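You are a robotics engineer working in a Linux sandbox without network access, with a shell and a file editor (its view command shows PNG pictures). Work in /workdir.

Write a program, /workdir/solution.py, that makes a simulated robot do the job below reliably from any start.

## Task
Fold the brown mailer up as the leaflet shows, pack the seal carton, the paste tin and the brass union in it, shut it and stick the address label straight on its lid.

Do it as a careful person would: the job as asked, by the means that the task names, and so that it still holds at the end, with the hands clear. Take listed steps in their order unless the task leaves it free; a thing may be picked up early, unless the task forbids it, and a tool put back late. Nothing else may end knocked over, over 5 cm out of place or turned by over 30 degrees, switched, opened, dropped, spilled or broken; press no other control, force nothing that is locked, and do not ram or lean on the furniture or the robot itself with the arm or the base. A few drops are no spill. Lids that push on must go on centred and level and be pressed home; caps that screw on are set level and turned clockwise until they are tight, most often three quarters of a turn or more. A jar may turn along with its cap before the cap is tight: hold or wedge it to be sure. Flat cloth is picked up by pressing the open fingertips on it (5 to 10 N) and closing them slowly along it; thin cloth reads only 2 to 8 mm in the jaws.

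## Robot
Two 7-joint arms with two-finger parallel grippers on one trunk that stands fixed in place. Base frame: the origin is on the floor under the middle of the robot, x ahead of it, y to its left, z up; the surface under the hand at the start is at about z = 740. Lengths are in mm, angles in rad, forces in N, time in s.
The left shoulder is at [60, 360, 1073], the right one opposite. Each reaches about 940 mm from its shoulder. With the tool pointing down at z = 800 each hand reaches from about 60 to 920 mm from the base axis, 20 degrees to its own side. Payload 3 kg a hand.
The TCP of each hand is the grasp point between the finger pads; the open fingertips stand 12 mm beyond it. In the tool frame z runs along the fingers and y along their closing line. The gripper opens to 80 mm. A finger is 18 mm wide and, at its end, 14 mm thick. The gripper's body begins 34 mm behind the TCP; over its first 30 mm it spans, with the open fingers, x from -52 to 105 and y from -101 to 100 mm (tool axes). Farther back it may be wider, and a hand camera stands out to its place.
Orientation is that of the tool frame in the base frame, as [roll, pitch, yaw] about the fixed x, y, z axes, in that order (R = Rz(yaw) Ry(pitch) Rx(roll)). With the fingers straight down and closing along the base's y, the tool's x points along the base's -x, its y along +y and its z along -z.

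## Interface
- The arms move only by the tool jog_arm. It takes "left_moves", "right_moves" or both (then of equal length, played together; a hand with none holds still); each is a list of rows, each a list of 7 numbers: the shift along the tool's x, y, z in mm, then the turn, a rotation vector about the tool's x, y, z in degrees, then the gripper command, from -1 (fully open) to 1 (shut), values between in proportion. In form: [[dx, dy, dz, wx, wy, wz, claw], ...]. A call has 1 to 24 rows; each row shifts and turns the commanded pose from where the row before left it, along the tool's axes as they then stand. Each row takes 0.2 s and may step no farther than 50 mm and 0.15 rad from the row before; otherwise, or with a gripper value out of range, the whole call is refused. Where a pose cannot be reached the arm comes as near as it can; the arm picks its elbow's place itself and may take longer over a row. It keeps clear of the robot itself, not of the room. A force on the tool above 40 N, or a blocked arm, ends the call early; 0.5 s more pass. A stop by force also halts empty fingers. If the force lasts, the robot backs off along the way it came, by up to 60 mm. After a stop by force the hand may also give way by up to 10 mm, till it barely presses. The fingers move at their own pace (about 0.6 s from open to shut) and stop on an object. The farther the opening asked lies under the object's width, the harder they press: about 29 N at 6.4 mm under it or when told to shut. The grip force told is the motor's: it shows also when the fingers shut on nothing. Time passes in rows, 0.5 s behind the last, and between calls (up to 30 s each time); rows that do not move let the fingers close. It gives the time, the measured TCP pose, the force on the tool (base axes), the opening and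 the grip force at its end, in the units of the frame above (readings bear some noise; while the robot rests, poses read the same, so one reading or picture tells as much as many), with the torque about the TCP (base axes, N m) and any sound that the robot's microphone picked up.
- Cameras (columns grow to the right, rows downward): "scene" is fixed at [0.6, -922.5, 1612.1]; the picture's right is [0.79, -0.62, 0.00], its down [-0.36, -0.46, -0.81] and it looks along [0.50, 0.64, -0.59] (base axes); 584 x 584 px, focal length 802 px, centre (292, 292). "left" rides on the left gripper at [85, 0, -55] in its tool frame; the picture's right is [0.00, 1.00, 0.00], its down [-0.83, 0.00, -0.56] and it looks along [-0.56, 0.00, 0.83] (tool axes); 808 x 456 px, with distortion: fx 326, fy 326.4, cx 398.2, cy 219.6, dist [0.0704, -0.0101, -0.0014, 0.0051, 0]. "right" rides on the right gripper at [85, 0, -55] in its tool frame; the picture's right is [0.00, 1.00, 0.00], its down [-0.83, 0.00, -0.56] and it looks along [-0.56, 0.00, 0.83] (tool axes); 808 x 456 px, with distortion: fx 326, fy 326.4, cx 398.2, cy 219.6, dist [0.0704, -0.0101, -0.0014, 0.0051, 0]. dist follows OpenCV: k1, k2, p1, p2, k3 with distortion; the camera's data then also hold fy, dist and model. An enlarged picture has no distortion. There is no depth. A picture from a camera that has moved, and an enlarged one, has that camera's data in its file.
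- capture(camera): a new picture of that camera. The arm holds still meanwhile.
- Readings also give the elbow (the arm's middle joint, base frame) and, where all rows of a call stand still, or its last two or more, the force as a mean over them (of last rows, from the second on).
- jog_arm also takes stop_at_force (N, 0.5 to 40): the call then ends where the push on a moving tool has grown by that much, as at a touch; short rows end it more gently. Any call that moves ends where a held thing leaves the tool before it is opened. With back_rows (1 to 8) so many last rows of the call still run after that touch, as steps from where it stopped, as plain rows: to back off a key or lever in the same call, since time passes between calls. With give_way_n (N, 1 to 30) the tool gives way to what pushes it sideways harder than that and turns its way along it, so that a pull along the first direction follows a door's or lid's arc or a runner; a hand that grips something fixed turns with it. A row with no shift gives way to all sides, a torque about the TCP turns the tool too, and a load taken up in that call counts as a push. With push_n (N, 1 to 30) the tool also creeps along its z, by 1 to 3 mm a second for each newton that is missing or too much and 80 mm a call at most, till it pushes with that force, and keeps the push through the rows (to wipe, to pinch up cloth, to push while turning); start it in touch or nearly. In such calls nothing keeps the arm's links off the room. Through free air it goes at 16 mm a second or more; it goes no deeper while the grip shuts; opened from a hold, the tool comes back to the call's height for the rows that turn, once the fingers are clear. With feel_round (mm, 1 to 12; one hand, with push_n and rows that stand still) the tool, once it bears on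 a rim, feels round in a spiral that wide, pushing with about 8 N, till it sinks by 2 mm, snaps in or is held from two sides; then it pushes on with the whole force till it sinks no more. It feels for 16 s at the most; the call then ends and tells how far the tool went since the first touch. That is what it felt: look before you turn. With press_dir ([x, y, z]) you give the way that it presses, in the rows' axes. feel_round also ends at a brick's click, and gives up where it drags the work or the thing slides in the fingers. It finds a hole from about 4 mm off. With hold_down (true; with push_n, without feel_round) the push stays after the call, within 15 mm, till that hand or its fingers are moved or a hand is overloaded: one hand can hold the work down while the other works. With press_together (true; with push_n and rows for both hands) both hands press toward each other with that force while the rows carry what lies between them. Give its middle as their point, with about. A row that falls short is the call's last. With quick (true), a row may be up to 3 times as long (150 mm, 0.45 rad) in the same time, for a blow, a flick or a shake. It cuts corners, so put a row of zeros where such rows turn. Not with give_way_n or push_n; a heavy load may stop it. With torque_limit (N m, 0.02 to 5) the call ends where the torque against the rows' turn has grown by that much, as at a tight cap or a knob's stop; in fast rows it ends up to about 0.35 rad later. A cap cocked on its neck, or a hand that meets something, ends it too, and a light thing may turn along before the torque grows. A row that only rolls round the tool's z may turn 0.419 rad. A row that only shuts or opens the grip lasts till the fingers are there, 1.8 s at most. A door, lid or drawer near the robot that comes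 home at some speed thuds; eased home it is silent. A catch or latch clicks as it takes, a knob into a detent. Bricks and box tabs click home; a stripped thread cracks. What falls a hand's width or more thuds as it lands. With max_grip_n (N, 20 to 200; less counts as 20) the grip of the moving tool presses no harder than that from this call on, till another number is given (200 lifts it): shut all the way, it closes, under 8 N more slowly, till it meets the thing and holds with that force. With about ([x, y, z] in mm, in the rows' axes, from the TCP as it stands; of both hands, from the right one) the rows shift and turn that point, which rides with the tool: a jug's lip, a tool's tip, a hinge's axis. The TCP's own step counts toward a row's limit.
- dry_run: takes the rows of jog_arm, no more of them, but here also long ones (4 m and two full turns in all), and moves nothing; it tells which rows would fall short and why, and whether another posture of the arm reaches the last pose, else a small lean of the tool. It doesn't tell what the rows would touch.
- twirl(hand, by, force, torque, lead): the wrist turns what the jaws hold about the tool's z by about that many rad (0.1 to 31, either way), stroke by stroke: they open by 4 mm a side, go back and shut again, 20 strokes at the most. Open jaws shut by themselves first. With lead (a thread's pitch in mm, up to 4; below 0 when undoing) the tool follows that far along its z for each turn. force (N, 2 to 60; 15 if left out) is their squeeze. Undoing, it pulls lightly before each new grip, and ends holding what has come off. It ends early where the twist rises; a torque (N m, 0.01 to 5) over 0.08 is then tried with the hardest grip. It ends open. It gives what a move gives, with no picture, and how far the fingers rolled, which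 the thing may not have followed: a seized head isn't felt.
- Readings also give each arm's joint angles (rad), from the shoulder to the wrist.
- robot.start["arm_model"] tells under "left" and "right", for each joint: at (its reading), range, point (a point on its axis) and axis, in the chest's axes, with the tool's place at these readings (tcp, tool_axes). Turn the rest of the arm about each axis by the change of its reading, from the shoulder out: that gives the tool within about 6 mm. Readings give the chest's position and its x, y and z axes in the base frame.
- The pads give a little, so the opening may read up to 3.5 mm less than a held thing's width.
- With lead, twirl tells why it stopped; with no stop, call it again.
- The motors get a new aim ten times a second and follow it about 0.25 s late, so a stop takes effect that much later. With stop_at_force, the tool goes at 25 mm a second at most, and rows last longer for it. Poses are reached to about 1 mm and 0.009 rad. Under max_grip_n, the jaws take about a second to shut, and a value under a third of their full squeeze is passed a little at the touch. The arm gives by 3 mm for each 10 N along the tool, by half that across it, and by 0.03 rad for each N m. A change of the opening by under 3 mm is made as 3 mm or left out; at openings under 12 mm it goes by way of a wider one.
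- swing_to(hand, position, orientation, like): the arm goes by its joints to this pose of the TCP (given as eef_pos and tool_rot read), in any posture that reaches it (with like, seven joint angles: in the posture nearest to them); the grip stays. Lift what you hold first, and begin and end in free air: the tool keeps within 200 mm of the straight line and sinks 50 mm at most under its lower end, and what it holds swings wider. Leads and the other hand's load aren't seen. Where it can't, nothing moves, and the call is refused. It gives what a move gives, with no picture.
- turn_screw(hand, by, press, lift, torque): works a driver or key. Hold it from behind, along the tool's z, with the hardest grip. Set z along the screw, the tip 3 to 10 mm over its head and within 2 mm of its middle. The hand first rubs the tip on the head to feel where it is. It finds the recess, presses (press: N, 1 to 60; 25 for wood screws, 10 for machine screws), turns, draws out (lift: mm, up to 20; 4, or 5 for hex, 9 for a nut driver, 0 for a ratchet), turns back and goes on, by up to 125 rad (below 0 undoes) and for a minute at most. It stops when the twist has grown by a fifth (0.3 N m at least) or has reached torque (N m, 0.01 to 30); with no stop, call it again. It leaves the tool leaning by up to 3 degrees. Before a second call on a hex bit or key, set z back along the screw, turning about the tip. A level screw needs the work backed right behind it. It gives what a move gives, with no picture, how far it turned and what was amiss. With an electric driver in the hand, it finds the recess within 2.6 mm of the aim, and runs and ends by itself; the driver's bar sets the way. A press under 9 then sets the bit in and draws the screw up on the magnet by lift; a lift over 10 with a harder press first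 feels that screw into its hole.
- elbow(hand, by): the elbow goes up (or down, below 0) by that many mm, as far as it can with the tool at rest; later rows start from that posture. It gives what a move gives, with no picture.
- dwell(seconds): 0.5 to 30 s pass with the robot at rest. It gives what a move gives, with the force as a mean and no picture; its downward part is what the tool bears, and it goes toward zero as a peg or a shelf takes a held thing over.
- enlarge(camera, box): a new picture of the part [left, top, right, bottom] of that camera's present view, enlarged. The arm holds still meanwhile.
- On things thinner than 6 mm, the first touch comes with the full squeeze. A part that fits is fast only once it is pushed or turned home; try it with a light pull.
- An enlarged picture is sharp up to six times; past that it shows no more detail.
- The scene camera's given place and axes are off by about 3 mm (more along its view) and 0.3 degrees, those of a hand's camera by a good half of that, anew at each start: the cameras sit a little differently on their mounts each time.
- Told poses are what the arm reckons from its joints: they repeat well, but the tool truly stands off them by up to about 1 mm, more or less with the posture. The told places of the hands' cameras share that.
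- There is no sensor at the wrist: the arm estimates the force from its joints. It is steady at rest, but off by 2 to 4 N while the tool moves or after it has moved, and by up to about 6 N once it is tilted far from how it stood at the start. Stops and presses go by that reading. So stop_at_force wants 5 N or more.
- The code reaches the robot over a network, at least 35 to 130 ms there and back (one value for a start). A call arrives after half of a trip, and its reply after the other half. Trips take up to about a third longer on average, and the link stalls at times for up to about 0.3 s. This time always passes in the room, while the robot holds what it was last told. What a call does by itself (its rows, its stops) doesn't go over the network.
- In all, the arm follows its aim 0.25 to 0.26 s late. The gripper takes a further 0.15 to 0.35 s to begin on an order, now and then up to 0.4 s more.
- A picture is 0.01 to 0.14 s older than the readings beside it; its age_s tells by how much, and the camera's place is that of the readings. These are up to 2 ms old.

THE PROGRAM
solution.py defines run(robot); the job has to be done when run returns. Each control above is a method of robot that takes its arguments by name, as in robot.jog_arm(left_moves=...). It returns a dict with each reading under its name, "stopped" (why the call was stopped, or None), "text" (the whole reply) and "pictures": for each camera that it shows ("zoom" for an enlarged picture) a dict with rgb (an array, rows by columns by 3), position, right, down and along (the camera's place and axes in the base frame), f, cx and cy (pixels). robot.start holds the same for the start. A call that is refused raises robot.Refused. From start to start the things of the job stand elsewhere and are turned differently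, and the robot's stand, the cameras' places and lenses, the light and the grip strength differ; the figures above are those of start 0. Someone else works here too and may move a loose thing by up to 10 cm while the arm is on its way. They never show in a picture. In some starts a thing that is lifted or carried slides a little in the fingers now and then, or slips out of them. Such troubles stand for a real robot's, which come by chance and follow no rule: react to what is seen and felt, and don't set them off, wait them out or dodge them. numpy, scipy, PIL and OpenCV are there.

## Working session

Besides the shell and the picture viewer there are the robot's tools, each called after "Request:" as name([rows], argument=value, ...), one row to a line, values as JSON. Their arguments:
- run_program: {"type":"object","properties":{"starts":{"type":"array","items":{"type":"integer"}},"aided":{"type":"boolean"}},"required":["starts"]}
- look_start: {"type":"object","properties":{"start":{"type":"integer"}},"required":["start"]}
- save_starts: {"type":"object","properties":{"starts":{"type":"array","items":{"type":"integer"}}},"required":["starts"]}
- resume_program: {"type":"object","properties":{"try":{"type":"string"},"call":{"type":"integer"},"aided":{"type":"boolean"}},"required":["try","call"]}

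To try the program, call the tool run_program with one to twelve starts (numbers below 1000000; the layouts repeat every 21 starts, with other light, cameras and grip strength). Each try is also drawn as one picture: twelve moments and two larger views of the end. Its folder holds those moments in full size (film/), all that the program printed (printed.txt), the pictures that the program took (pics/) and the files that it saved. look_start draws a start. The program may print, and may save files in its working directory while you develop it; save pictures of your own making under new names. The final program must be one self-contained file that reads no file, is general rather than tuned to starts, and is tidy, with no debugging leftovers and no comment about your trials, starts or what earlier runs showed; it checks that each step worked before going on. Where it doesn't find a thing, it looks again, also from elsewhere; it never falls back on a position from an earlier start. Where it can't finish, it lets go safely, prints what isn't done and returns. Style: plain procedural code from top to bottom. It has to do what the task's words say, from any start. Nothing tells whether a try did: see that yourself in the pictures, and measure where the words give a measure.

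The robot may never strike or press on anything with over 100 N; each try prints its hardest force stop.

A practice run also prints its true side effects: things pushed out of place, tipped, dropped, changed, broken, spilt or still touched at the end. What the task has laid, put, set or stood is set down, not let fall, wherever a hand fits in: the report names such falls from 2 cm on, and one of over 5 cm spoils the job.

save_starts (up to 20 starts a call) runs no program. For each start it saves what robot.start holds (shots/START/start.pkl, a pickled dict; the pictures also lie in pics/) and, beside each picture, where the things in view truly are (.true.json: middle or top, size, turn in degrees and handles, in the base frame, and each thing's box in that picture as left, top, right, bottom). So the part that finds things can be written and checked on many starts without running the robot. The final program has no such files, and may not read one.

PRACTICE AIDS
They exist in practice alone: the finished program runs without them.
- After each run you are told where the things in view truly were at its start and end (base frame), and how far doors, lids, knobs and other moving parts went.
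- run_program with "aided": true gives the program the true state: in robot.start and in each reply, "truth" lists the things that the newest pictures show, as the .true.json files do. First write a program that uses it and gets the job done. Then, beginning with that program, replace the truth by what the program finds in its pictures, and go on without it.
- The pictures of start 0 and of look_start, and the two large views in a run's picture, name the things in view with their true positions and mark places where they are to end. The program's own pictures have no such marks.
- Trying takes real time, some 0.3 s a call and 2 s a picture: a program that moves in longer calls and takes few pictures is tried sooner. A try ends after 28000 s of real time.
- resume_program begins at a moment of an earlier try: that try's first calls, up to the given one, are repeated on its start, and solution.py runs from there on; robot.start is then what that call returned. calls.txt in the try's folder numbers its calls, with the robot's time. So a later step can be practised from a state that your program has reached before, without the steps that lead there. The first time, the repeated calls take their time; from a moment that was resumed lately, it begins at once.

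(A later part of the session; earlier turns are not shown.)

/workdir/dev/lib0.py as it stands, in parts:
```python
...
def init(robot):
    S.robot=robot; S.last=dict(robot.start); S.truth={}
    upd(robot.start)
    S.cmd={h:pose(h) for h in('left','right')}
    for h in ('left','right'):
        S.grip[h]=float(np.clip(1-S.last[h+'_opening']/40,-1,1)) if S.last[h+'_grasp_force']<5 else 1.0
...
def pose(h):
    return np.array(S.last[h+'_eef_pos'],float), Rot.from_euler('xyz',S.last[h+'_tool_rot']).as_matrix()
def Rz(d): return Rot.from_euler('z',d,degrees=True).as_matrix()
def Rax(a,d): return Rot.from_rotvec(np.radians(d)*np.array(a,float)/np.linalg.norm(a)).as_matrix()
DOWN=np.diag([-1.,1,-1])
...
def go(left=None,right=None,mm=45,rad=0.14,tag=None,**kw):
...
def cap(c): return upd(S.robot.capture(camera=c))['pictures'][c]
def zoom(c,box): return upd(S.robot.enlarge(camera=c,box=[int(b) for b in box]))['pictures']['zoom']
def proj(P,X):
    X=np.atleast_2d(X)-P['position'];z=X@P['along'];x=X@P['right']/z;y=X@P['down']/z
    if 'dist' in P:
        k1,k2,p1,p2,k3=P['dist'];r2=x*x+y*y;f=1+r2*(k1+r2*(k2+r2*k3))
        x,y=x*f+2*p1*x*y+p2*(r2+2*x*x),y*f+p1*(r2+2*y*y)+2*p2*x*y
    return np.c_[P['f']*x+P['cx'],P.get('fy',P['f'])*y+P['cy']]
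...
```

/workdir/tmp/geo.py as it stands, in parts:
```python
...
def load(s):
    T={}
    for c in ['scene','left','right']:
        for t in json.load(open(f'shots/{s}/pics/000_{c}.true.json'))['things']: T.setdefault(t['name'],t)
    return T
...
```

```bash
cd /workdir; echo ------; cat dev/lib0.py; ls runs dev tmp
```

```text
------
import numpy as np, time, cv2, pickle
from scipy.spatial.transform import Rotation as Rot
np.set_printoptions(precision=1, suppress=True, linewidth=200)
class S: pass
S.grip={'left':-1.0,'right':-1.0}
def init(robot):
    S.robot=robot; S.last=dict(robot.start); S.truth={}
    upd(robot.start)
    S.cmd={h:pose(h) for h in('left','right')}
    for h in ('left','right'):
        S.grip[h]=float(np.clip(1-S.last[h+'_opening']/40,-1,1)) if S.last[h+'_grasp_force']<5 else 1.0
def upd(r):
    for k,v in r.items():
        if k not in('pictures','truth'): S.last[k]=v
    for t in r.get('truth',[]) or []: S.truth[t['name']]=t
    return r
def pose(h):
    return np.array(S.last[h+'_eef_pos'],float), Rot.from_euler('xyz',S.last[h+'_tool_rot']).as_matrix()
def Rz(d): return Rot.from_euler('z',d,degrees=True).as_matrix()
def Rax(a,d): return Rot.from_rotvec(np.radians(d)*np.array(a,float)/np.linalg.norm(a)).as_matrix()
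DOWN=np.diag([-1.,1,-1])
def claw(mm): return float(np.clip(1-mm/40,-1,1))
def seg(a,b,mm,rad):
    return max(1,int(np.ceil(max(np.linalg.norm(b[0]-a[0])/mm,Rot.from_matrix(a[1].T@b[1]).magnitude()/rad)-1e-6)))
def rows(a,b,n,g):
    out=[];w=Rot.from_matrix(a[1].T@b[1]).as_rotvec()/n;R=a[1];d=(b[0]-a[0])/n
    for i in range(n):
        out.append([*map(float,R.T@d),*map(float,np.degrees(w)),float(g)]);R=R@Rot.from_rotvec(w).as_matrix()
    return out
def go(left=None,right=None,mm=45,rad=0.14,tag=None,**kw):
    W={h:w for h,w in(('left',left),('right',right)) if w is not None}
    W={h:([w] if isinstance(w,tuple) else w) for h,w in W.items()}
    cur={h:S.cmd[h] for h in W};RW={h:[] for h in W}
    for i in range(max(len(w) for w in W.values())):
        nx={}
        for h,w in W.items():
            t=w[min(i,len(w)-1)]
            nx[h]=(cur[h][0] if t[0] is None else np.array(t[0],float),cur[h][1] if t[1] is None else t[1])
            if len(t)>2: S.grip[h]=claw(t[2])
        n=max(seg(cur[h],nx[h],mm,rad) for h in W)
        for h in W: RW[h]+=rows(cur[h],nx[h],n,S.grip[h]);cur[h]=nx[h]
    n=len(next(iter(RW.values())))
    for i in range(0,n,24):
        r=upd(S.robot.jog_arm(**{h+'_moves':RW[h][i:i+24] for h in W},**kw))
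        if r['stopped']: break
    for h in W: S.cmd[h]=cur[h]
    if r['stopped']: S.cmd={h:pose(h) for h in S.cmd}
    if tag is not None or r['stopped'] or extra(r):
        print(tag,'t=%.1f'%r['time'],'stop:',(r['stopped'] or '')[:85],*[f"{h} p={pose(h)[0]} e={pose(h)[0]-cur[h][0]} F={np.array(r[h+'_wrist_force'])} o={r[h+'_opening']}" for h in W], extra(r))
    return r
def extra(r):
    known=('stop','time','left_','right_','chest','left joints','right joints')
    return [l for l in r['text'].split('\n') if not l.startswith(known)]
def cap(c): return upd(S.robot.capture(camera=c))['pictures'][c]
def zoom(c,box): return upd(S.robot.enlarge(camera=c,box=[int(b) for b in box]))['pictures']['zoom']
def proj(P,X):
    X=np.atleast_2d(X)-P['position'];z=X@P['along'];x=X@P['right']/z;y=X@P['down']/z
    if 'dist' in P:
        k1,k2,p1,p2,k3=P['dist'];r2=x*x+y*y;f=1+r2*(k1+r2*(k2+r2*k3))
        x,y=x*f+2*p1*x*y+p2*(r2+2*x*x),y*f+p1*(r2+2*y*y)+2*p2*x*y
    return np.c_[P['f']*x+P['cx'],P.get('fy',P['f'])*y+P['cy']]
def zat(X,half=200):
    P=S.robot.start['pictures'].get('scene') or S.scene
    u=proj(P,X)[0];s=half*P['f']/np.dot(np.array(X)-P['position'],P['along'])
    u=np.clip(u,s,584-s)
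    return zoom('scene',[u[0]-s,u[1]-s,u[0]+s,u[1]+s])
def mframe():
    m=S.truth['brown mailer'];return np.array([*m['centre'][:2],740.]),Rz(m['yaw'])
def angles():
    return {n[13:]:t['now'] for n,t in sorted(S.truth.items()) if 'now' in t}
def A(tag=''):
    print('   ',tag,{k.replace('right','R').replace('left','L'):v for k,v in angles().items() if abs(v)>0.5}, 'M',S.truth['brown mailer']['centre'],S.truth['brown mailer']['yaw'],S.truth['brown mailer'].get('tilt'))
def toolR(xdir,lean=0,ldir=None):
    x=np.array([xdir[0],xdir[1],0.]);x/=np.linalg.norm(x);z=np.array([0,0,-1.]);R=np.c_[x,np.cross(z,x),z]
    if lean:
        d=x if ldir is None else np.array([ldir[0],ldir[1],0.])
        R=Rax(np.cross([0,0,1],d),lean)@R
    return R
PIV={'back wall':(0,53.5),'front wall':(0,-53.5),'left outer wall':(-93.3,0),'right outer wall':(93.3,0)}
FLAT={'left back ear':(-90,83.2),'left front ear':(-90,-83.2),'right back ear':(90,83.2),'right front ear':(90,-83.2),'left inner wall':(-158.1,0),'right inner wall':(158.1,0),'left wall top':(-151.2,0),'right wall top':(151.2,0),'lid':(0,111.9),'tuck flap':(0,215.2),'left lid wing':(-82,161.8),'right lid wing':(82,161.8)}
_upd=upd
def upd(r):
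    if r.get('truth'): S.fresh={t['name']:t for t in r['truth']}
    return _upd(r)
def mfine():
    T=S.fresh;a=[(0,0)];b=[S.truth['brown mailer']['centre'][:2]]
    for n,p in {**PIV,**FLAT}.items():
        t=T.get('brown mailer '+n)
        if t and (n in PIV or t['pivot'][2]<743): a.append(p);b.append(t['pivot'][:2])
    a=np.array(a,float);b=np.array(b,float)
    if len(a)<3: return mframe()
    A_=a-a.mean(0);B=b-b.mean(0);th=np.degrees(np.arctan2((A_[:,0]*B[:,1]-A_[:,1]*B[:,0]).sum(),(A_*B).sum()))
    M=Rz(th);return np.r_[b.mean(0)-M[:2,:2]@a.mean(0),740.],M
def ang(n):
    t=S.fresh.get('brown mailer '+n);return t['now'] if t else None
def backface(edge,u,cam,lean=0,op=6):
    "pose with the sharp back edge of one finger at edge, facing -u; lean>0: body leans outward (+u)"
    R=Rax(np.cross([0,0,1],u),lean)@toolR(cam)
    y=R[:,1]*np.sign(R[:,1]@u)
    return (edge+y*(op/2+14.3)-R[:,2]*12.3,R,op)
dev:
e1.py
e2.py
e3.py
lib0.py

runs:
003_start9
004_start3
005_start3
006_start3
007_start3
008_start3
009_start3
010_start3
011_start3
012_start3
013_start3
014_start3
015_start4
016_start4
017_start19

tmp:
a.png
geo.py
mont.py
rect.py
sc0.png
sc1.png
sc2.png
sc3.png
```

```bash
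cd /workdir; cat dev/e2.py; echo -----; cat dev/e1.py; ls start0 start0/pics
```

```text
def run(robot):
    init(robot)
    c,M=mfine()
    W=lambda x,y,z: c+M@[x,y,z]
    RL=toolR(M@[-1,0,0],20)
    u=M@[0,-1,0]
    def arc(ph,s=0,dz=0,d=None):
        a=np.radians(ph)
        if d is None: d=np.interp(ph,[55,85],[0,12])
        if ph<=90: r,z=59*np.cos(a)+1.5*np.sin(a),59*np.sin(a)-d
        else: r,z=45.5*np.cos(a)+1.5*np.sin(a),1.5+45.5*np.sin(a)-1.5*np.cos(a)
        return backface(W(-76,-53.5-r+s,z+dz),u,M@[1,0,0],-3)
    go(left=(W(-165,0,100),RL,70),right=arc(0,-5,80))
    go(left=(W(-165,0,27),RL),right=arc(0,-5,12))
    go(left=(W(-165,0,9.5),RL),right=arc(0,-5),mm=1.5,tag='h')
    cap('scene');cap('left');cap('right')
    go(right=arc(0,5),mm=2,tag='c')
    for p in (5,10,20,30,40,50,60,70,80):
        go(right=arc(p,5),mm=3);print(p,ang('front wall'),M.T@S.last['right_wrist_force'],end='; ')
    if ang('front wall')<30: return
    zat(W(0,0,30),200)
    last=80
    for top in (90,105,120,135,150):
        go(right=[arc(p,3) for p in range(last+5,top+1,5)],mm=8);print('\ntop',top,ang('front wall'),M.T@S.last['right_wrist_force'],end=' back: ')
        for p in (top-15,top-30,top-45):
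            go(right=arc(p,0,0,12),mm=10);print(p,ang('front wall'),end='; ')
        last=p
    zat(W(0,0,30),200);A()
-----
def run(robot):
    init(robot)
    go(right=((560,-200,1000),DOWN),left=((620,200,1000),DOWN),tag='r')
    R=Rz(90)@Rax([0,1,0],-56)@DOWN
    go(right=((620,100,925),R),tag='r')
    def z(X,s):
        P=cap('right');u=proj(P,X)[0];k=s*326/np.dot(X-P['position'],P['along'])
        zoom('right',[u[0]-k,u[1]-k*0.56,u[0]+k,u[1]+k*0.56])
    P=cap('right');print(P['position'])
    zc=P['position'][2]
    go(left=((620,200,zc+8),DOWN,0),tag='l');z(pose('left')[0],40)
    go(left=((620,200,zc+8),Rz(-90)@DOWN,20),tag='l');z(pose('left')[0],40)
    go(left=((620,200,zc+8),Rz(-45)@DOWN,50),tag='l');z(pose('left')[0],45)
    go(left=((620,200,zc+8),Rz(-90)@DOWN,0),tag='l');z(pose('left')[0],40)
start0:
pics

start0/pics:
000_left.json
000_left.png
000_right.json
000_right.png
000_scene.json
000_scene.png
```

View /workdir/start0/pics/000_scene.png

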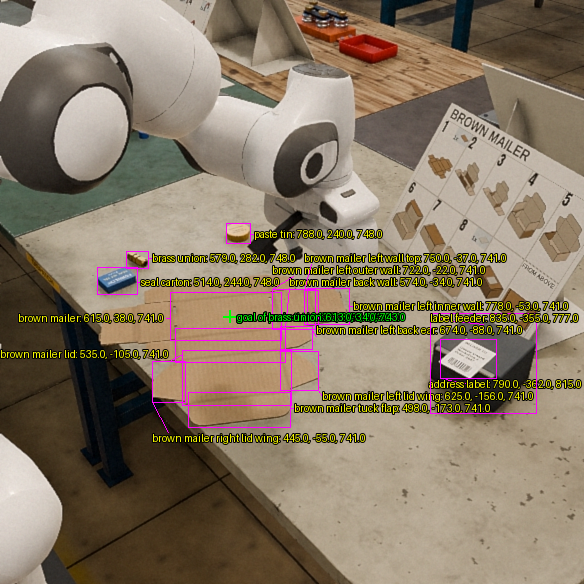

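```bash
cd /workdir; ls runs/013_start3 runs/013_start3/pics runs/013_start3/film; cat runs/013_start3/printed.txt | cut -c1-260; ls shots/3 shots/3/pics; python3 -c "
import json;d=json.load(open('shots/3/pics/000_scene.true.json'))
print(json.dumps(d)[:3000])"
```

```text
runs/013_start3:
calls.txt
film
film.png
pics
printed.txt
solution.py

runs/013_start3/film:
00_0s.png
01_7s.png
02_18s.png
03_23s.png
04_36s.png
05_41s.png
06_52s.png
07_57s.png
08_69s.png
09_74s.png
10_104s.png
11_104s.png

runs/013_start3/pics:
000_left.json
000_left.png
000_right.json
000_right.png
000_scene.json
000_scene.png
005_right.json
005_right.png
069_zoom.json
069_zoom.png
b t=6.8 stop: None left p=[560.3 134.7 757.6] e=[0.5 0.8 7.1] F=[-6.3  0.3 18.9] o=60.1 right p=[448.2  27.8 753.7] e=[-0.3  0.1  0.3] F=[ 0.5 -3.  -0.3] o=80.0 []
c t=8.4 stop: None right p=[455.6  26.  753.7] e=[-0.6  0.4  0.3] F=[-1.9  1.3  0.4] o=80.0 []
3 2.1 [-0.7, -1.6, -0.9]; 6 4.3 [-0.3, -2.8, -2.0]; 10 7.0 [-0.9, -1.8, -0.4]; 15 10.6 [-2.1, 0.5, -2.1]; 20 13.6 [-6.2, -2.4, -3.1]; 25 17.3 [-5.9, -1.6, -1.9]; 30 21.1 [-5.8, -0.2, -3.9]; 
top 45 33.9 [-4.9, -2.6, -2.1] back: 
top 60 44.0 [-6.5, -2.2, -3.1] back: 45 18.4; 30 18.4; 
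top 75 18.4 [-1.4, -1.6, 1.4] back: 60 18.4; 45 18.4; 30 18.4; 
top 90 18.2 [-2.4, -2.1, 1.5] back: 75 18.2; 60 18.2; 45 18.2; 30 18.2; 
top 105 18.2 [0.0, -1.8, 1.6] back: 90 18.2; 75 18.2; 60 18.2; 45 18.2; 30 18.2; 
top 120 18.2 [-2.1, -2.4, -0.2] back: 105 18.2; 90 18.2; 75 18.2; 60 18.2; 45 18.2; 30 18.2; 
top 135 18.2 [0.4, -2.3, -0.9] back: 120 18.2; 105 18.2; 90 18.2; 75 18.2; 60 18.2; 45 18.2; 30 18.2; 
top 150 18.1 [-0.3, -0.5, 0.6] back: 135 18.1; 120 18.1; 105 18.1; 90 18.1; 75 18.1; 60 18.1; 45 18.1; 30 18.1;      {'front wall': 18.1, 'L front ear': -1.0} M [550.0, 77.0, 741.0] -103.0 0
     {'front wall': 18.1, 'L front ear': -1.0} M [550.0, 77.0, 741.0] -103.0 0
     {'front wall': 18.1, 'L front ear': -1.0} M [550.0, 77.0, 741.0] -103.0 0
shots/3:
pics
start.pkl

shots/3/pics:
000_left.json
000_left.png
000_left.true.json
000_right.json
000_right.png
000_right.true.json
000_scene.json
000_scene.png
000_scene.true.json
{"time_s": 0.0, "things": [{"name": "brown mailer", "centre": [544.0, 76.0, 741.0], "size": [186.0, 107.0, 3.0], "yaw": -105.0, "tilt": 0, "foot_top_z": [740.0, 743.0], "box": [192, 294, 271, 358]}, {"name": "seal carton", "centre": [654.0, 337.0, 748.0], "size": [60.0, 40.0, 17.0], "yaw": -101.0, "tilt": 0, "foot_top_z": [740.0, 757.0], "box": [269, 241, 289, 261]}, {"name": "brown mailer inside", "top": [548.0, 75.0, 743.0], "size": [142.0, 80.0], "yaw": -105.0}, {"name": "paste tin", "centre": [854.0, 174.0, 748.0], "size": [49.0, 49.0, 17.0], "yaw": -145.0, "tilt": 0, "foot_top_z": [740.0, 757.0], "box": [369, 274, 393, 293]}, {"name": "brass union", "centre": [805.0, 246.0, 748.0], "size": [46.0, 20.0, 17.0], "yaw": 155.0, "tilt": 0, "foot_top_z": [740.0, 757.0], "box": [340, 261, 362, 273]}, {"name": "address label", "centre": [738.0,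 -307.0, 815.0], "size": [54.0, 74.0, 0.0], "yaw": -84.0, "tilt": 0, "foot_top_z": [815.0, 816.0], "box": [355, 428, 425, 471]}, {"name": "brown mailer left inner wall", "centre": [593.0, 256.0, 741.0], "handles": [[599.0, 276.0, 741.0]], "moves": "turns", "axis": [0.96, -0.27, 0.0], "pivot": [586.0, 228.0, 741.0], "now": 0.0, "shut_open": [90.0, 0.0], "box": [229, 264, 279, 282]}, {"name": "brown mailer left wall top", "centre": [585.0, 225.0, 741.0], "moves": "turns", "axis": [0.96, -0.27, 0.0], "pivot": [584.0, 222.0, 741.0], "now": 0.0, "shut_open": [90.0, 0.0], "box": [229, 278, 275, 283]}, {"name": "brown mailer left front ear", "centre": [496.0, 207.0, 741.0], "handles": [[504.0, 223.0, 741.0]], "moves": "turns", "axis": [0.96, -0.27, 0.0], "pivot": [487.0, 185.0, 741.0], "now": -0.0, "shut_open": [90.0, 0.0], "box": [193, 280, 224, 295]}, {"name": "brown mailer left outer wall", "centre": [576.0, 194.0, 741.0], "moves": "turns", "axis": [0.96, -0.27, 0.0], "pivot": [569.0, 166.0, 741.0], "now": -0.0, "shut_open": [90.0, 0.0], "box": [220, 279, 277, 299]}, {"name": "brown mailer right inner wall", "centre": [494.0, -104.0, 741.0], "handles": [[489.0, -124.0, 741.0]], "moves": "turns", "axis": [-0.96, 0.27, 0.0], "pivot": [502.0, -76.0, 741.0], "now": 0.0, "shut_open": [90.0, 0.0], "box": [172, 377, 240, 410]}, {"name": "brown mailer right wall top", "centre": [503.0, -73.0, 741.0], "moves": "turns", "axis": [-0.96, 0.27, 0.0], "pivot": [504.0, -70.0, 741.0], "now": 0.0, "shut_open": [90.0, 0.0], "box": [182, 375, 241, 384]}, {"name": "brown mailer right outer wall", "centre": [511.0, -42.0, 741.0], "moves": "turns", "axis": [-0.96, 0.27, 0.0], "pivot": [519.0, -14.0, 741.0], "now": -0.0, "shut_open": [90.0, 0.0], "box": [180, 352, 251, 382]}, {"name": "brown mailer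 left back ear", "centre": [652.0, 164.0, 741.0], "handles": [[653.0, 182.0, 741.0]], "moves": "turns", "axis": [0.96, -0.27, 0.0], "pivot": [648.0, 141.0, 741.0], "now": 0.0, "shut_open": [90.0, 0.0], "box": [272, 287, 299, 302]}, {"name": "brown mailer right back ear", "centre": [592.0, -55.0, 741.0], "handles": [[583.0, -71.0, 741.0]], "move
```

```bash
cd /workdir; cat tmp/rect.py tmp/mont.py tmp/geo.py; cat > dev/e4.py <<'EOF'
def run(robot):
    init(robot)
    go(right=((560,-300,1000),DOWN),left=((620,250,1000),DOWN),tag='r')
    R=Rz(90)@Rax([0,1,0],-56)@DOWN
    go(right=((620,-200,960),R),tag='r')
    P=cap('right');zc=P['position'][2];print(P['position'],P['along'])
    out=[]
    for yaw in (0,-90,-180):
        if yaw==-180: go(left=((620,250,zc-90),Rz(-135)@DOWN,80))
        go(left=((620,250,zc-90),Rz(yaw)@DOWN,80),tag='l')
        P=cap('right');X=pose('left')[0]+[0,0,120];u=proj(P,X)[0];k=170*326/np.dot(X-P['position'],P['along'])
        Z=zoom('right',[u[0]-k,u[1]-k,u[0]+k,u[1]+k]);out.append((Z,pose('left')))
    pickle.dump(out,open('hand.pkl','wb'))
EOF
cat dev/lib0.py dev/e4.py > solution.py
```

```text
import sys,json,cv2,numpy as np
sys.path.insert(0,'dev')
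from lib0 import *
def loadp(f):
    P={k:(np.array(v) if isinstance(v,list) else v) for k,v in json.load(open(f[:-4]+'.json')).items()};P['rgb']=cv2.imread(f)[:,:,::-1];return P
def rect(P,c,M,box,s,z=743):
    xs=np.arange(box[0],box[2],1/s);ys=np.arange(box[3],box[1],-1/s)
    X,Y=np.meshgrid(xs,ys);W=np.c_[X.ravel(),Y.ravel(),0*X.ravel()]@M.T+[c[0],c[1],z]
    u=proj(P,W).astype(np.float32)-0.5
    return cv2.remap(np.ascontiguousarray(P['rgb']),u[:,0].reshape(X.shape),u[:,1].reshape(X.shape),cv2.INTER_CUBIC)
if __name__=='__main__':
    c=np.array([544,76,740.]);M=Rz(-105.4)
    out=[]
    for f,box in(('009',(0,-120,230,280)),('011',(0,-120,230,280))):
        P=loadp(f'runs/004_start3/pics/{f}_right.png')
        im=rect(P,c,M,box,3)[:,:,::-1].copy()
        for x in range(0,230,50):
            for y in range(-100,280,50):
                cv2.drawMarker(im,(int((x-box[0])*3),int((box[3]-y)*3)),(255,0,0),0,8)
        out.append(im)
    cv2.imwrite('tmp/a.png',np.hstack(out))
import sys,cv2,numpy as np,glob,os
# usage: mont.py out cols width files...
out=sys.argv[1];cols=int(sys.argv[2]);w=int(sys.argv[3]);fs=sys.argv[4:]
ims=[]
for f in fs:
    i=cv2.imread(f);i=cv2.resize(i,(w,int(i.shape[0]*w/i.shape[1])),interpolation=cv2.INTER_AREA)
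    cv2.putText(i,os.path.basename(f)[:-4],(3,14),0,0.5,(0,255,255),1);ims.append(i)
R=[]
for k in range(0,len(ims),cols):
    r=ims[k:k+cols];h=max(i.shape[0] for i in r)
    r=[np.vstack([i,np.zeros((h-i.shape[0],w,3),np.uint8)]) for i in r]+[np.zeros((h,w,3),np.uint8)]*(cols-len(r))
    R.append(np.hstack(r))
cv2.imwrite(out,np.vstack(R))
import json,numpy as np,pickle,cv2
from collections import defaultdict
D=defaultdict(list)
def load(s):
    T={}
    for c in ['scene','left','right']:
        for t in json.load(open(f'shots/{s}/pics/000_{c}.true.json'))['things']: T.setdefault(t['name'],t)
    return T
if __name__=='__main__':
  for s in range(21):
    T=load(s)
    m=T['brown mailer']; c=np.array(m['centre']); a=np.radians(m['yaw'])
    R=np.array([[np.cos(a),np.sin(a),0],[-np.sin(a),np.cos(a),0],[0,0,1]])
    for n,t in T.items():
        if 'pivot' in t:
            h=R@(np.array(t['handles'][0])-c) if 'handles' in t else np.zeros(3)
            D[n].append(np.r_[R@(np.array(t['centre'])-c),R@(np.array(t['pivot'])-c),R@np.array(t['axis']),h])
    f=T.get('label feeder'); l=T['address label']
    if f:
        a=np.radians(f['yaw']);R=np.array([[np.cos(a),np.sin(a),0],[-np.sin(a),np.cos(a),0],[0,0,1]])
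        print(s,'label in feeder',R@(np.array(l['centre'])-f['centre']))
  np.set_printoptions(precision=1,suppress=True,linewidth=200)
  for n in sorted(D): print(f'{n:36s}',len(D[n]),np.mean(D[n],0), np.std(D[n],0).max().round(1))
```

Request:
run_program(starts=[3], aided=true)

```text
start 3: the program ran to its end; ended at 14 s after 13 calls; force stops 0; side effects: none; picture: runs/018_start3/film.png
truly, at the start (base frame, mm): brown mailer middle [544.0, 76.0, 741.0], turned -105.0 degrees; seal carton middle [654.0, 337.0, 748.0], turned -101.0 degrees; brown mailer inside top [548.0, 75.0, 743.0], turned -105.0 degrees; paste tin middle [854.0, 174.0, 748.0], turned -145.0 degrees; brass union middle [805.0, 246.0, 748.0], turned 155.0 degrees; address label middle [738.0, -307.0, 815.0], turned -84.0 degrees; brown mailer left inner wall middle [593.0, 256.0, 741.0], turned to 0.0 degrees (shut 90.0, open 0.0); brown mailer left wall top middle [585.0, 225.0, 741.0], turned to 0.0 degrees (shut 90.0, open 0.0); brown mailer left front ear middle [496.0, 207.0, 741.0], turned to -0.0 degrees (shut 90.0, open 0.0); brown mailer left outer wall middle [576.0, 194.0, 741.0], turned to -0.0 degrees (shut 90.0, open 0.0); brown mailer right inner wall middle [494.0, -104.0, 741.0], turned to 0.0 degrees (shut 90.0, open 0.0); brown mailer right wall top middle [503.0, -73.0, 741.0], turned to 0.0 degrees (shut 90.0, open 0.0); brown mailer right outer wall middle [511.0, -42.0, 741.0], turned to -0.0 degrees (shut 90.0, open 0.0); brown mailer left back ear middle [652.0, 164.0, 741.0], turned to 0.0 degrees (shut 90.0, open 0.0); brown mailer right back ear middle [592.0, -55.0, 741.0], turned to 0.0 degrees (shut 90.0, open 0.0); brown mailer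 right front ear middle [435.0, -12.0, 741.0], turned to -0.0 degrees (shut 90.0, open 0.0)
truly, at the end (base frame, mm): brown mailer middle [544.0, 76.0, 741.0], turned -105.0 degrees; seal carton middle [654.0, 337.0, 748.0], turned -101.0 degrees; brown mailer inside top [548.0, 75.0, 743.0], turned -105.0 degrees; paste tin middle [854.0, 174.0, 748.0], turned -145.0 degrees; brass union middle [805.0, 246.0, 748.0], turned 155.0 degrees; address label middle [738.0, -307.0, 815.0], turned -84.0 degrees; brown mailer left inner wall middle [593.0, 256.0, 741.0], turned to 0.0 degrees (shut 90.0, open 0.0); brown mailer left wall top middle [585.0, 225.0, 741.0], turned to 0.0 degrees (shut 90.0, open 0.0); brown mailer left outer wall middle [576.0, 194.0, 741.0], turned to -0.0 degrees (shut 90.0, open 0.0); brown mailer left back ear middle [652.0, 164.0, 741.0], turned to 0.0 degrees (shut 90.0, open 0.0); brown mailer left front ear middle [496.0, 207.0, 741.0], turned to -0.0 degrees (shut 90.0, open 0.0); brown mailer left lid wing middle [729.0, 132.0, 741.0], turned to 0.0 degrees (shut 90.0, open 0.0); brown mailer back wall middle [624.0, 54.0, 741.0], turned to -0.0 degrees (shut 90.0, open 0.0); brown mailer front wall middle [465.0, 98.0, 741.0], turned to 0.0 degrees (shut 90.0, open 0.0); brown mailer lid middle [701.0, 33.0, 741.0], turned to -0.0 degrees (shut 90.0, open 0.0); brown mailer right lid wing middle [674.0, -67.0, 741.0], turned to 0.0 degrees (shut 90.0, open 0.0)
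truly, parts that move: brown mailer left inner wall turns from 90 (shut) to 0 (open) degrees: 0 at the start, 0 to 0 on the way, 0 at the end; brown mailer left wall top turns from 90 (shut) to 0 (open) degrees: 0 at the start, 0 to 0 on the way, 0 at the end; brown mailer left front ear turns from 90 (shut) to 0 (open) degrees: -0 at the start, -0 to -0 on the way, -0 at the end; brown mailer left outer wall turns from 90 (shut) to 0 (open) degrees: -0 at the start, -0 to -0 on the way, -0 at the end; brown mailer right inner wall turns from 90 (shut) to 0 (open) degrees: 0 at the start, 0 to 0 on the way, 0 at the end; brown mailer right wall top turns from 90 (shut) to 0 (open) degrees: 0 at the start, 0 to 0 on the way, 0 at the end; brown mailer right outer wall turns from 90 (shut) to 0 (open) degrees: -0 at the start, -0 to -0 on the way, -0 at the end; brown mailer left back ear turns from 90 (shut) to 0 (open) degrees: 0 at the start, 0 to 0 on the way, 0 at the end
r t=1.4 stop:  left p=[ 620.1  250.  1000.4] e=[0.1 0.  0.4] F=[0.9 0.1 0.3] o=80.0 right p=[ 560.1 -300.6 1000.6] e=[ 0.1 -0.6  0.6] F=[1.3 0.  0.1] o=80.0 []
r t=4.8 stop:  right p=[ 620.3 -200.1  959.3] e=[ 0.3 -0.1 -0.7] F=[ 1.7 -1.9  2.9] o=80.0 []
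[ 620.6 -292.8  919.9] [-0.  1.  0.]
l t=6.3 stop:  left p=[620.5 250.2 830.4] e=[0.5 0.2 0.5] F=[ 0.5 -1.1  1.3] o=80.0 []
l t=9.6 stop:  left p=[620.6 250.5 830.2] e=[0.6 0.5 0.3] F=[-0.4 -0.4  1.8] o=80.0 []
l t=13.5 stop:  left p=[620.4 250.5 830.1] e=[0.4 0.5 0.2] F=[-0.2  0.2 -0.1] o=80.0 []
```

```bash
cd /workdir; ls runs/018_start3; cat > tmp/hv.py <<'EOF'
import sys;sys.path.insert(0,'dev')
from lib0 import *
out=pickle.load(open('runs/018_start3/hand.pkl','rb'));ims=[]
for (Z,(p,R)),ax in zip(out[:2],(0,1)):
    s=1.7;xs=np.arange(-150,150,1/s);zs=np.arange(-280,30,1/s)
    X,Zz=np.meshgrid(xs,zs);W=p+np.outer(X.ravel(),R[:,ax])+np.outer(Zz.ravel(),R[:,2])
    u=proj(Z,W).astype(np.float32)-.5
    im=cv2.remap(np.ascontiguousarray(Z['rgb'][:,:,::-1]),u[:,0].reshape(X.shape),u[:,1].reshape(X.shape),1)
    for x in range(-150,150,50):
        cv2.line(im,(int((x+150)*s),0),(int((x+150)*s),600),(0,255,0),1);cv2.putText(im,str(x),(int((x+150)*s)+2,12),0,.4,(0,0,255))
    for z in range(-250,30,50):
        cv2.line(im,(0,int((z+280)*s)),(600,int((z+280)*s)),(0,255,0),1);cv2.putText(im,str(z),(2,int((z+280)*s)-2),0,.4,(0,0,255))
    ims.append(im)
cv2.imwrite('tmp/a.png',np.hstack(ims))
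EOF
python3 tmp/hv.py
```

```text
calls.txt
film
film.png
hand.pkl
pics
printed.txt
solution.py
```

View /workdir/tmp/a.png

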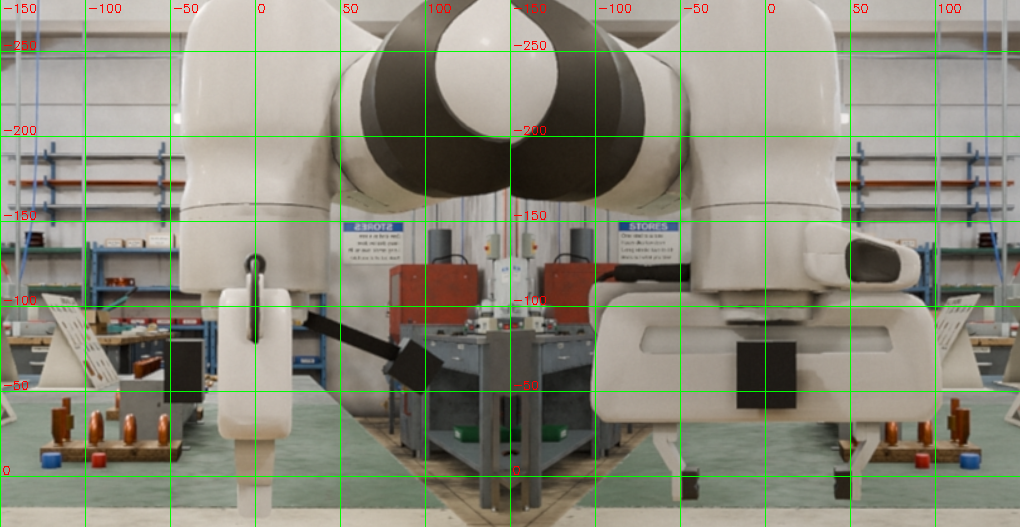

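```bash
cd /workdir
cat > tmp/lay.py <<'EOF'
import sys;sys.path.insert(0,'tmp')
from geo import *
H=[(0,-112.5),(90,-112.5),(114,-108),(139.5,-94),(139.5,-55),(151,-55),(217,-48),(217,48),(151,55),(139.5,55),(139.5,94),(114,108),(84,112),(105,124),(131,157),(131,191),(82,208),(77,215),(77,255),(65,266.5)]
O=np.array(H+[(-x,y) for x,y in H[::-1]])
ims=[];names=set()
for s in range(21):
    T=load(s);names|={n for n in T if not n.startswith('brown')};k=0.22
    im=np.full((200,250,3),255,np.uint8)
    px=lambda P:np.c_[125-P[:,1]*k,200-(P[:,0]-250)*k].astype(np.int32)
    def R(a):a=np.radians(a);return np.array([[np.cos(a),-np.sin(a)],[np.sin(a),np.cos(a)]])
    m=T['brown mailer'];cv2.fillPoly(im,[px(O@R(m['yaw']).T+m['centre'][:2])],(120,170,210))
    for n,t in T.items():
        if n.startswith('brown') or 'size' not in t: continue
        a,b=np.array(t['size'][:2])/2
        cv2.polylines(im,[px(np.array([(a,b),(a,-b),(-a,-b),(-a,b)])@R(t['yaw']).T+t['centre'][:2])],True,(255,0,0) if 'label' in n else (0,0,200),1)
    cv2.line(im,tuple(px(np.array([[450,600]]))[0]),tuple(px(np.array([[450,-600]]))[0]),(0,150,0))
    cv2.line(im,(125,190),(125,200),(0,0,0))
    cv2.putText(im,str(s),(2,14),0,.5,(0,0,0));cv2.rectangle(im,(0,0),(249,199),(150,150,150));ims.append(im)
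ims+=[ims[0]*0+255]*4
cv2.imwrite('tmp/a.png',np.vstack([np.hstack(ims[i:i+5]) for i in range(0,25,5)])[:1000]);print(names)
EOF
python3 tmp/lay.py
```

```text
{'address label', 'paste tin', 'brass union', 'label feeder', 'seal carton'}
```

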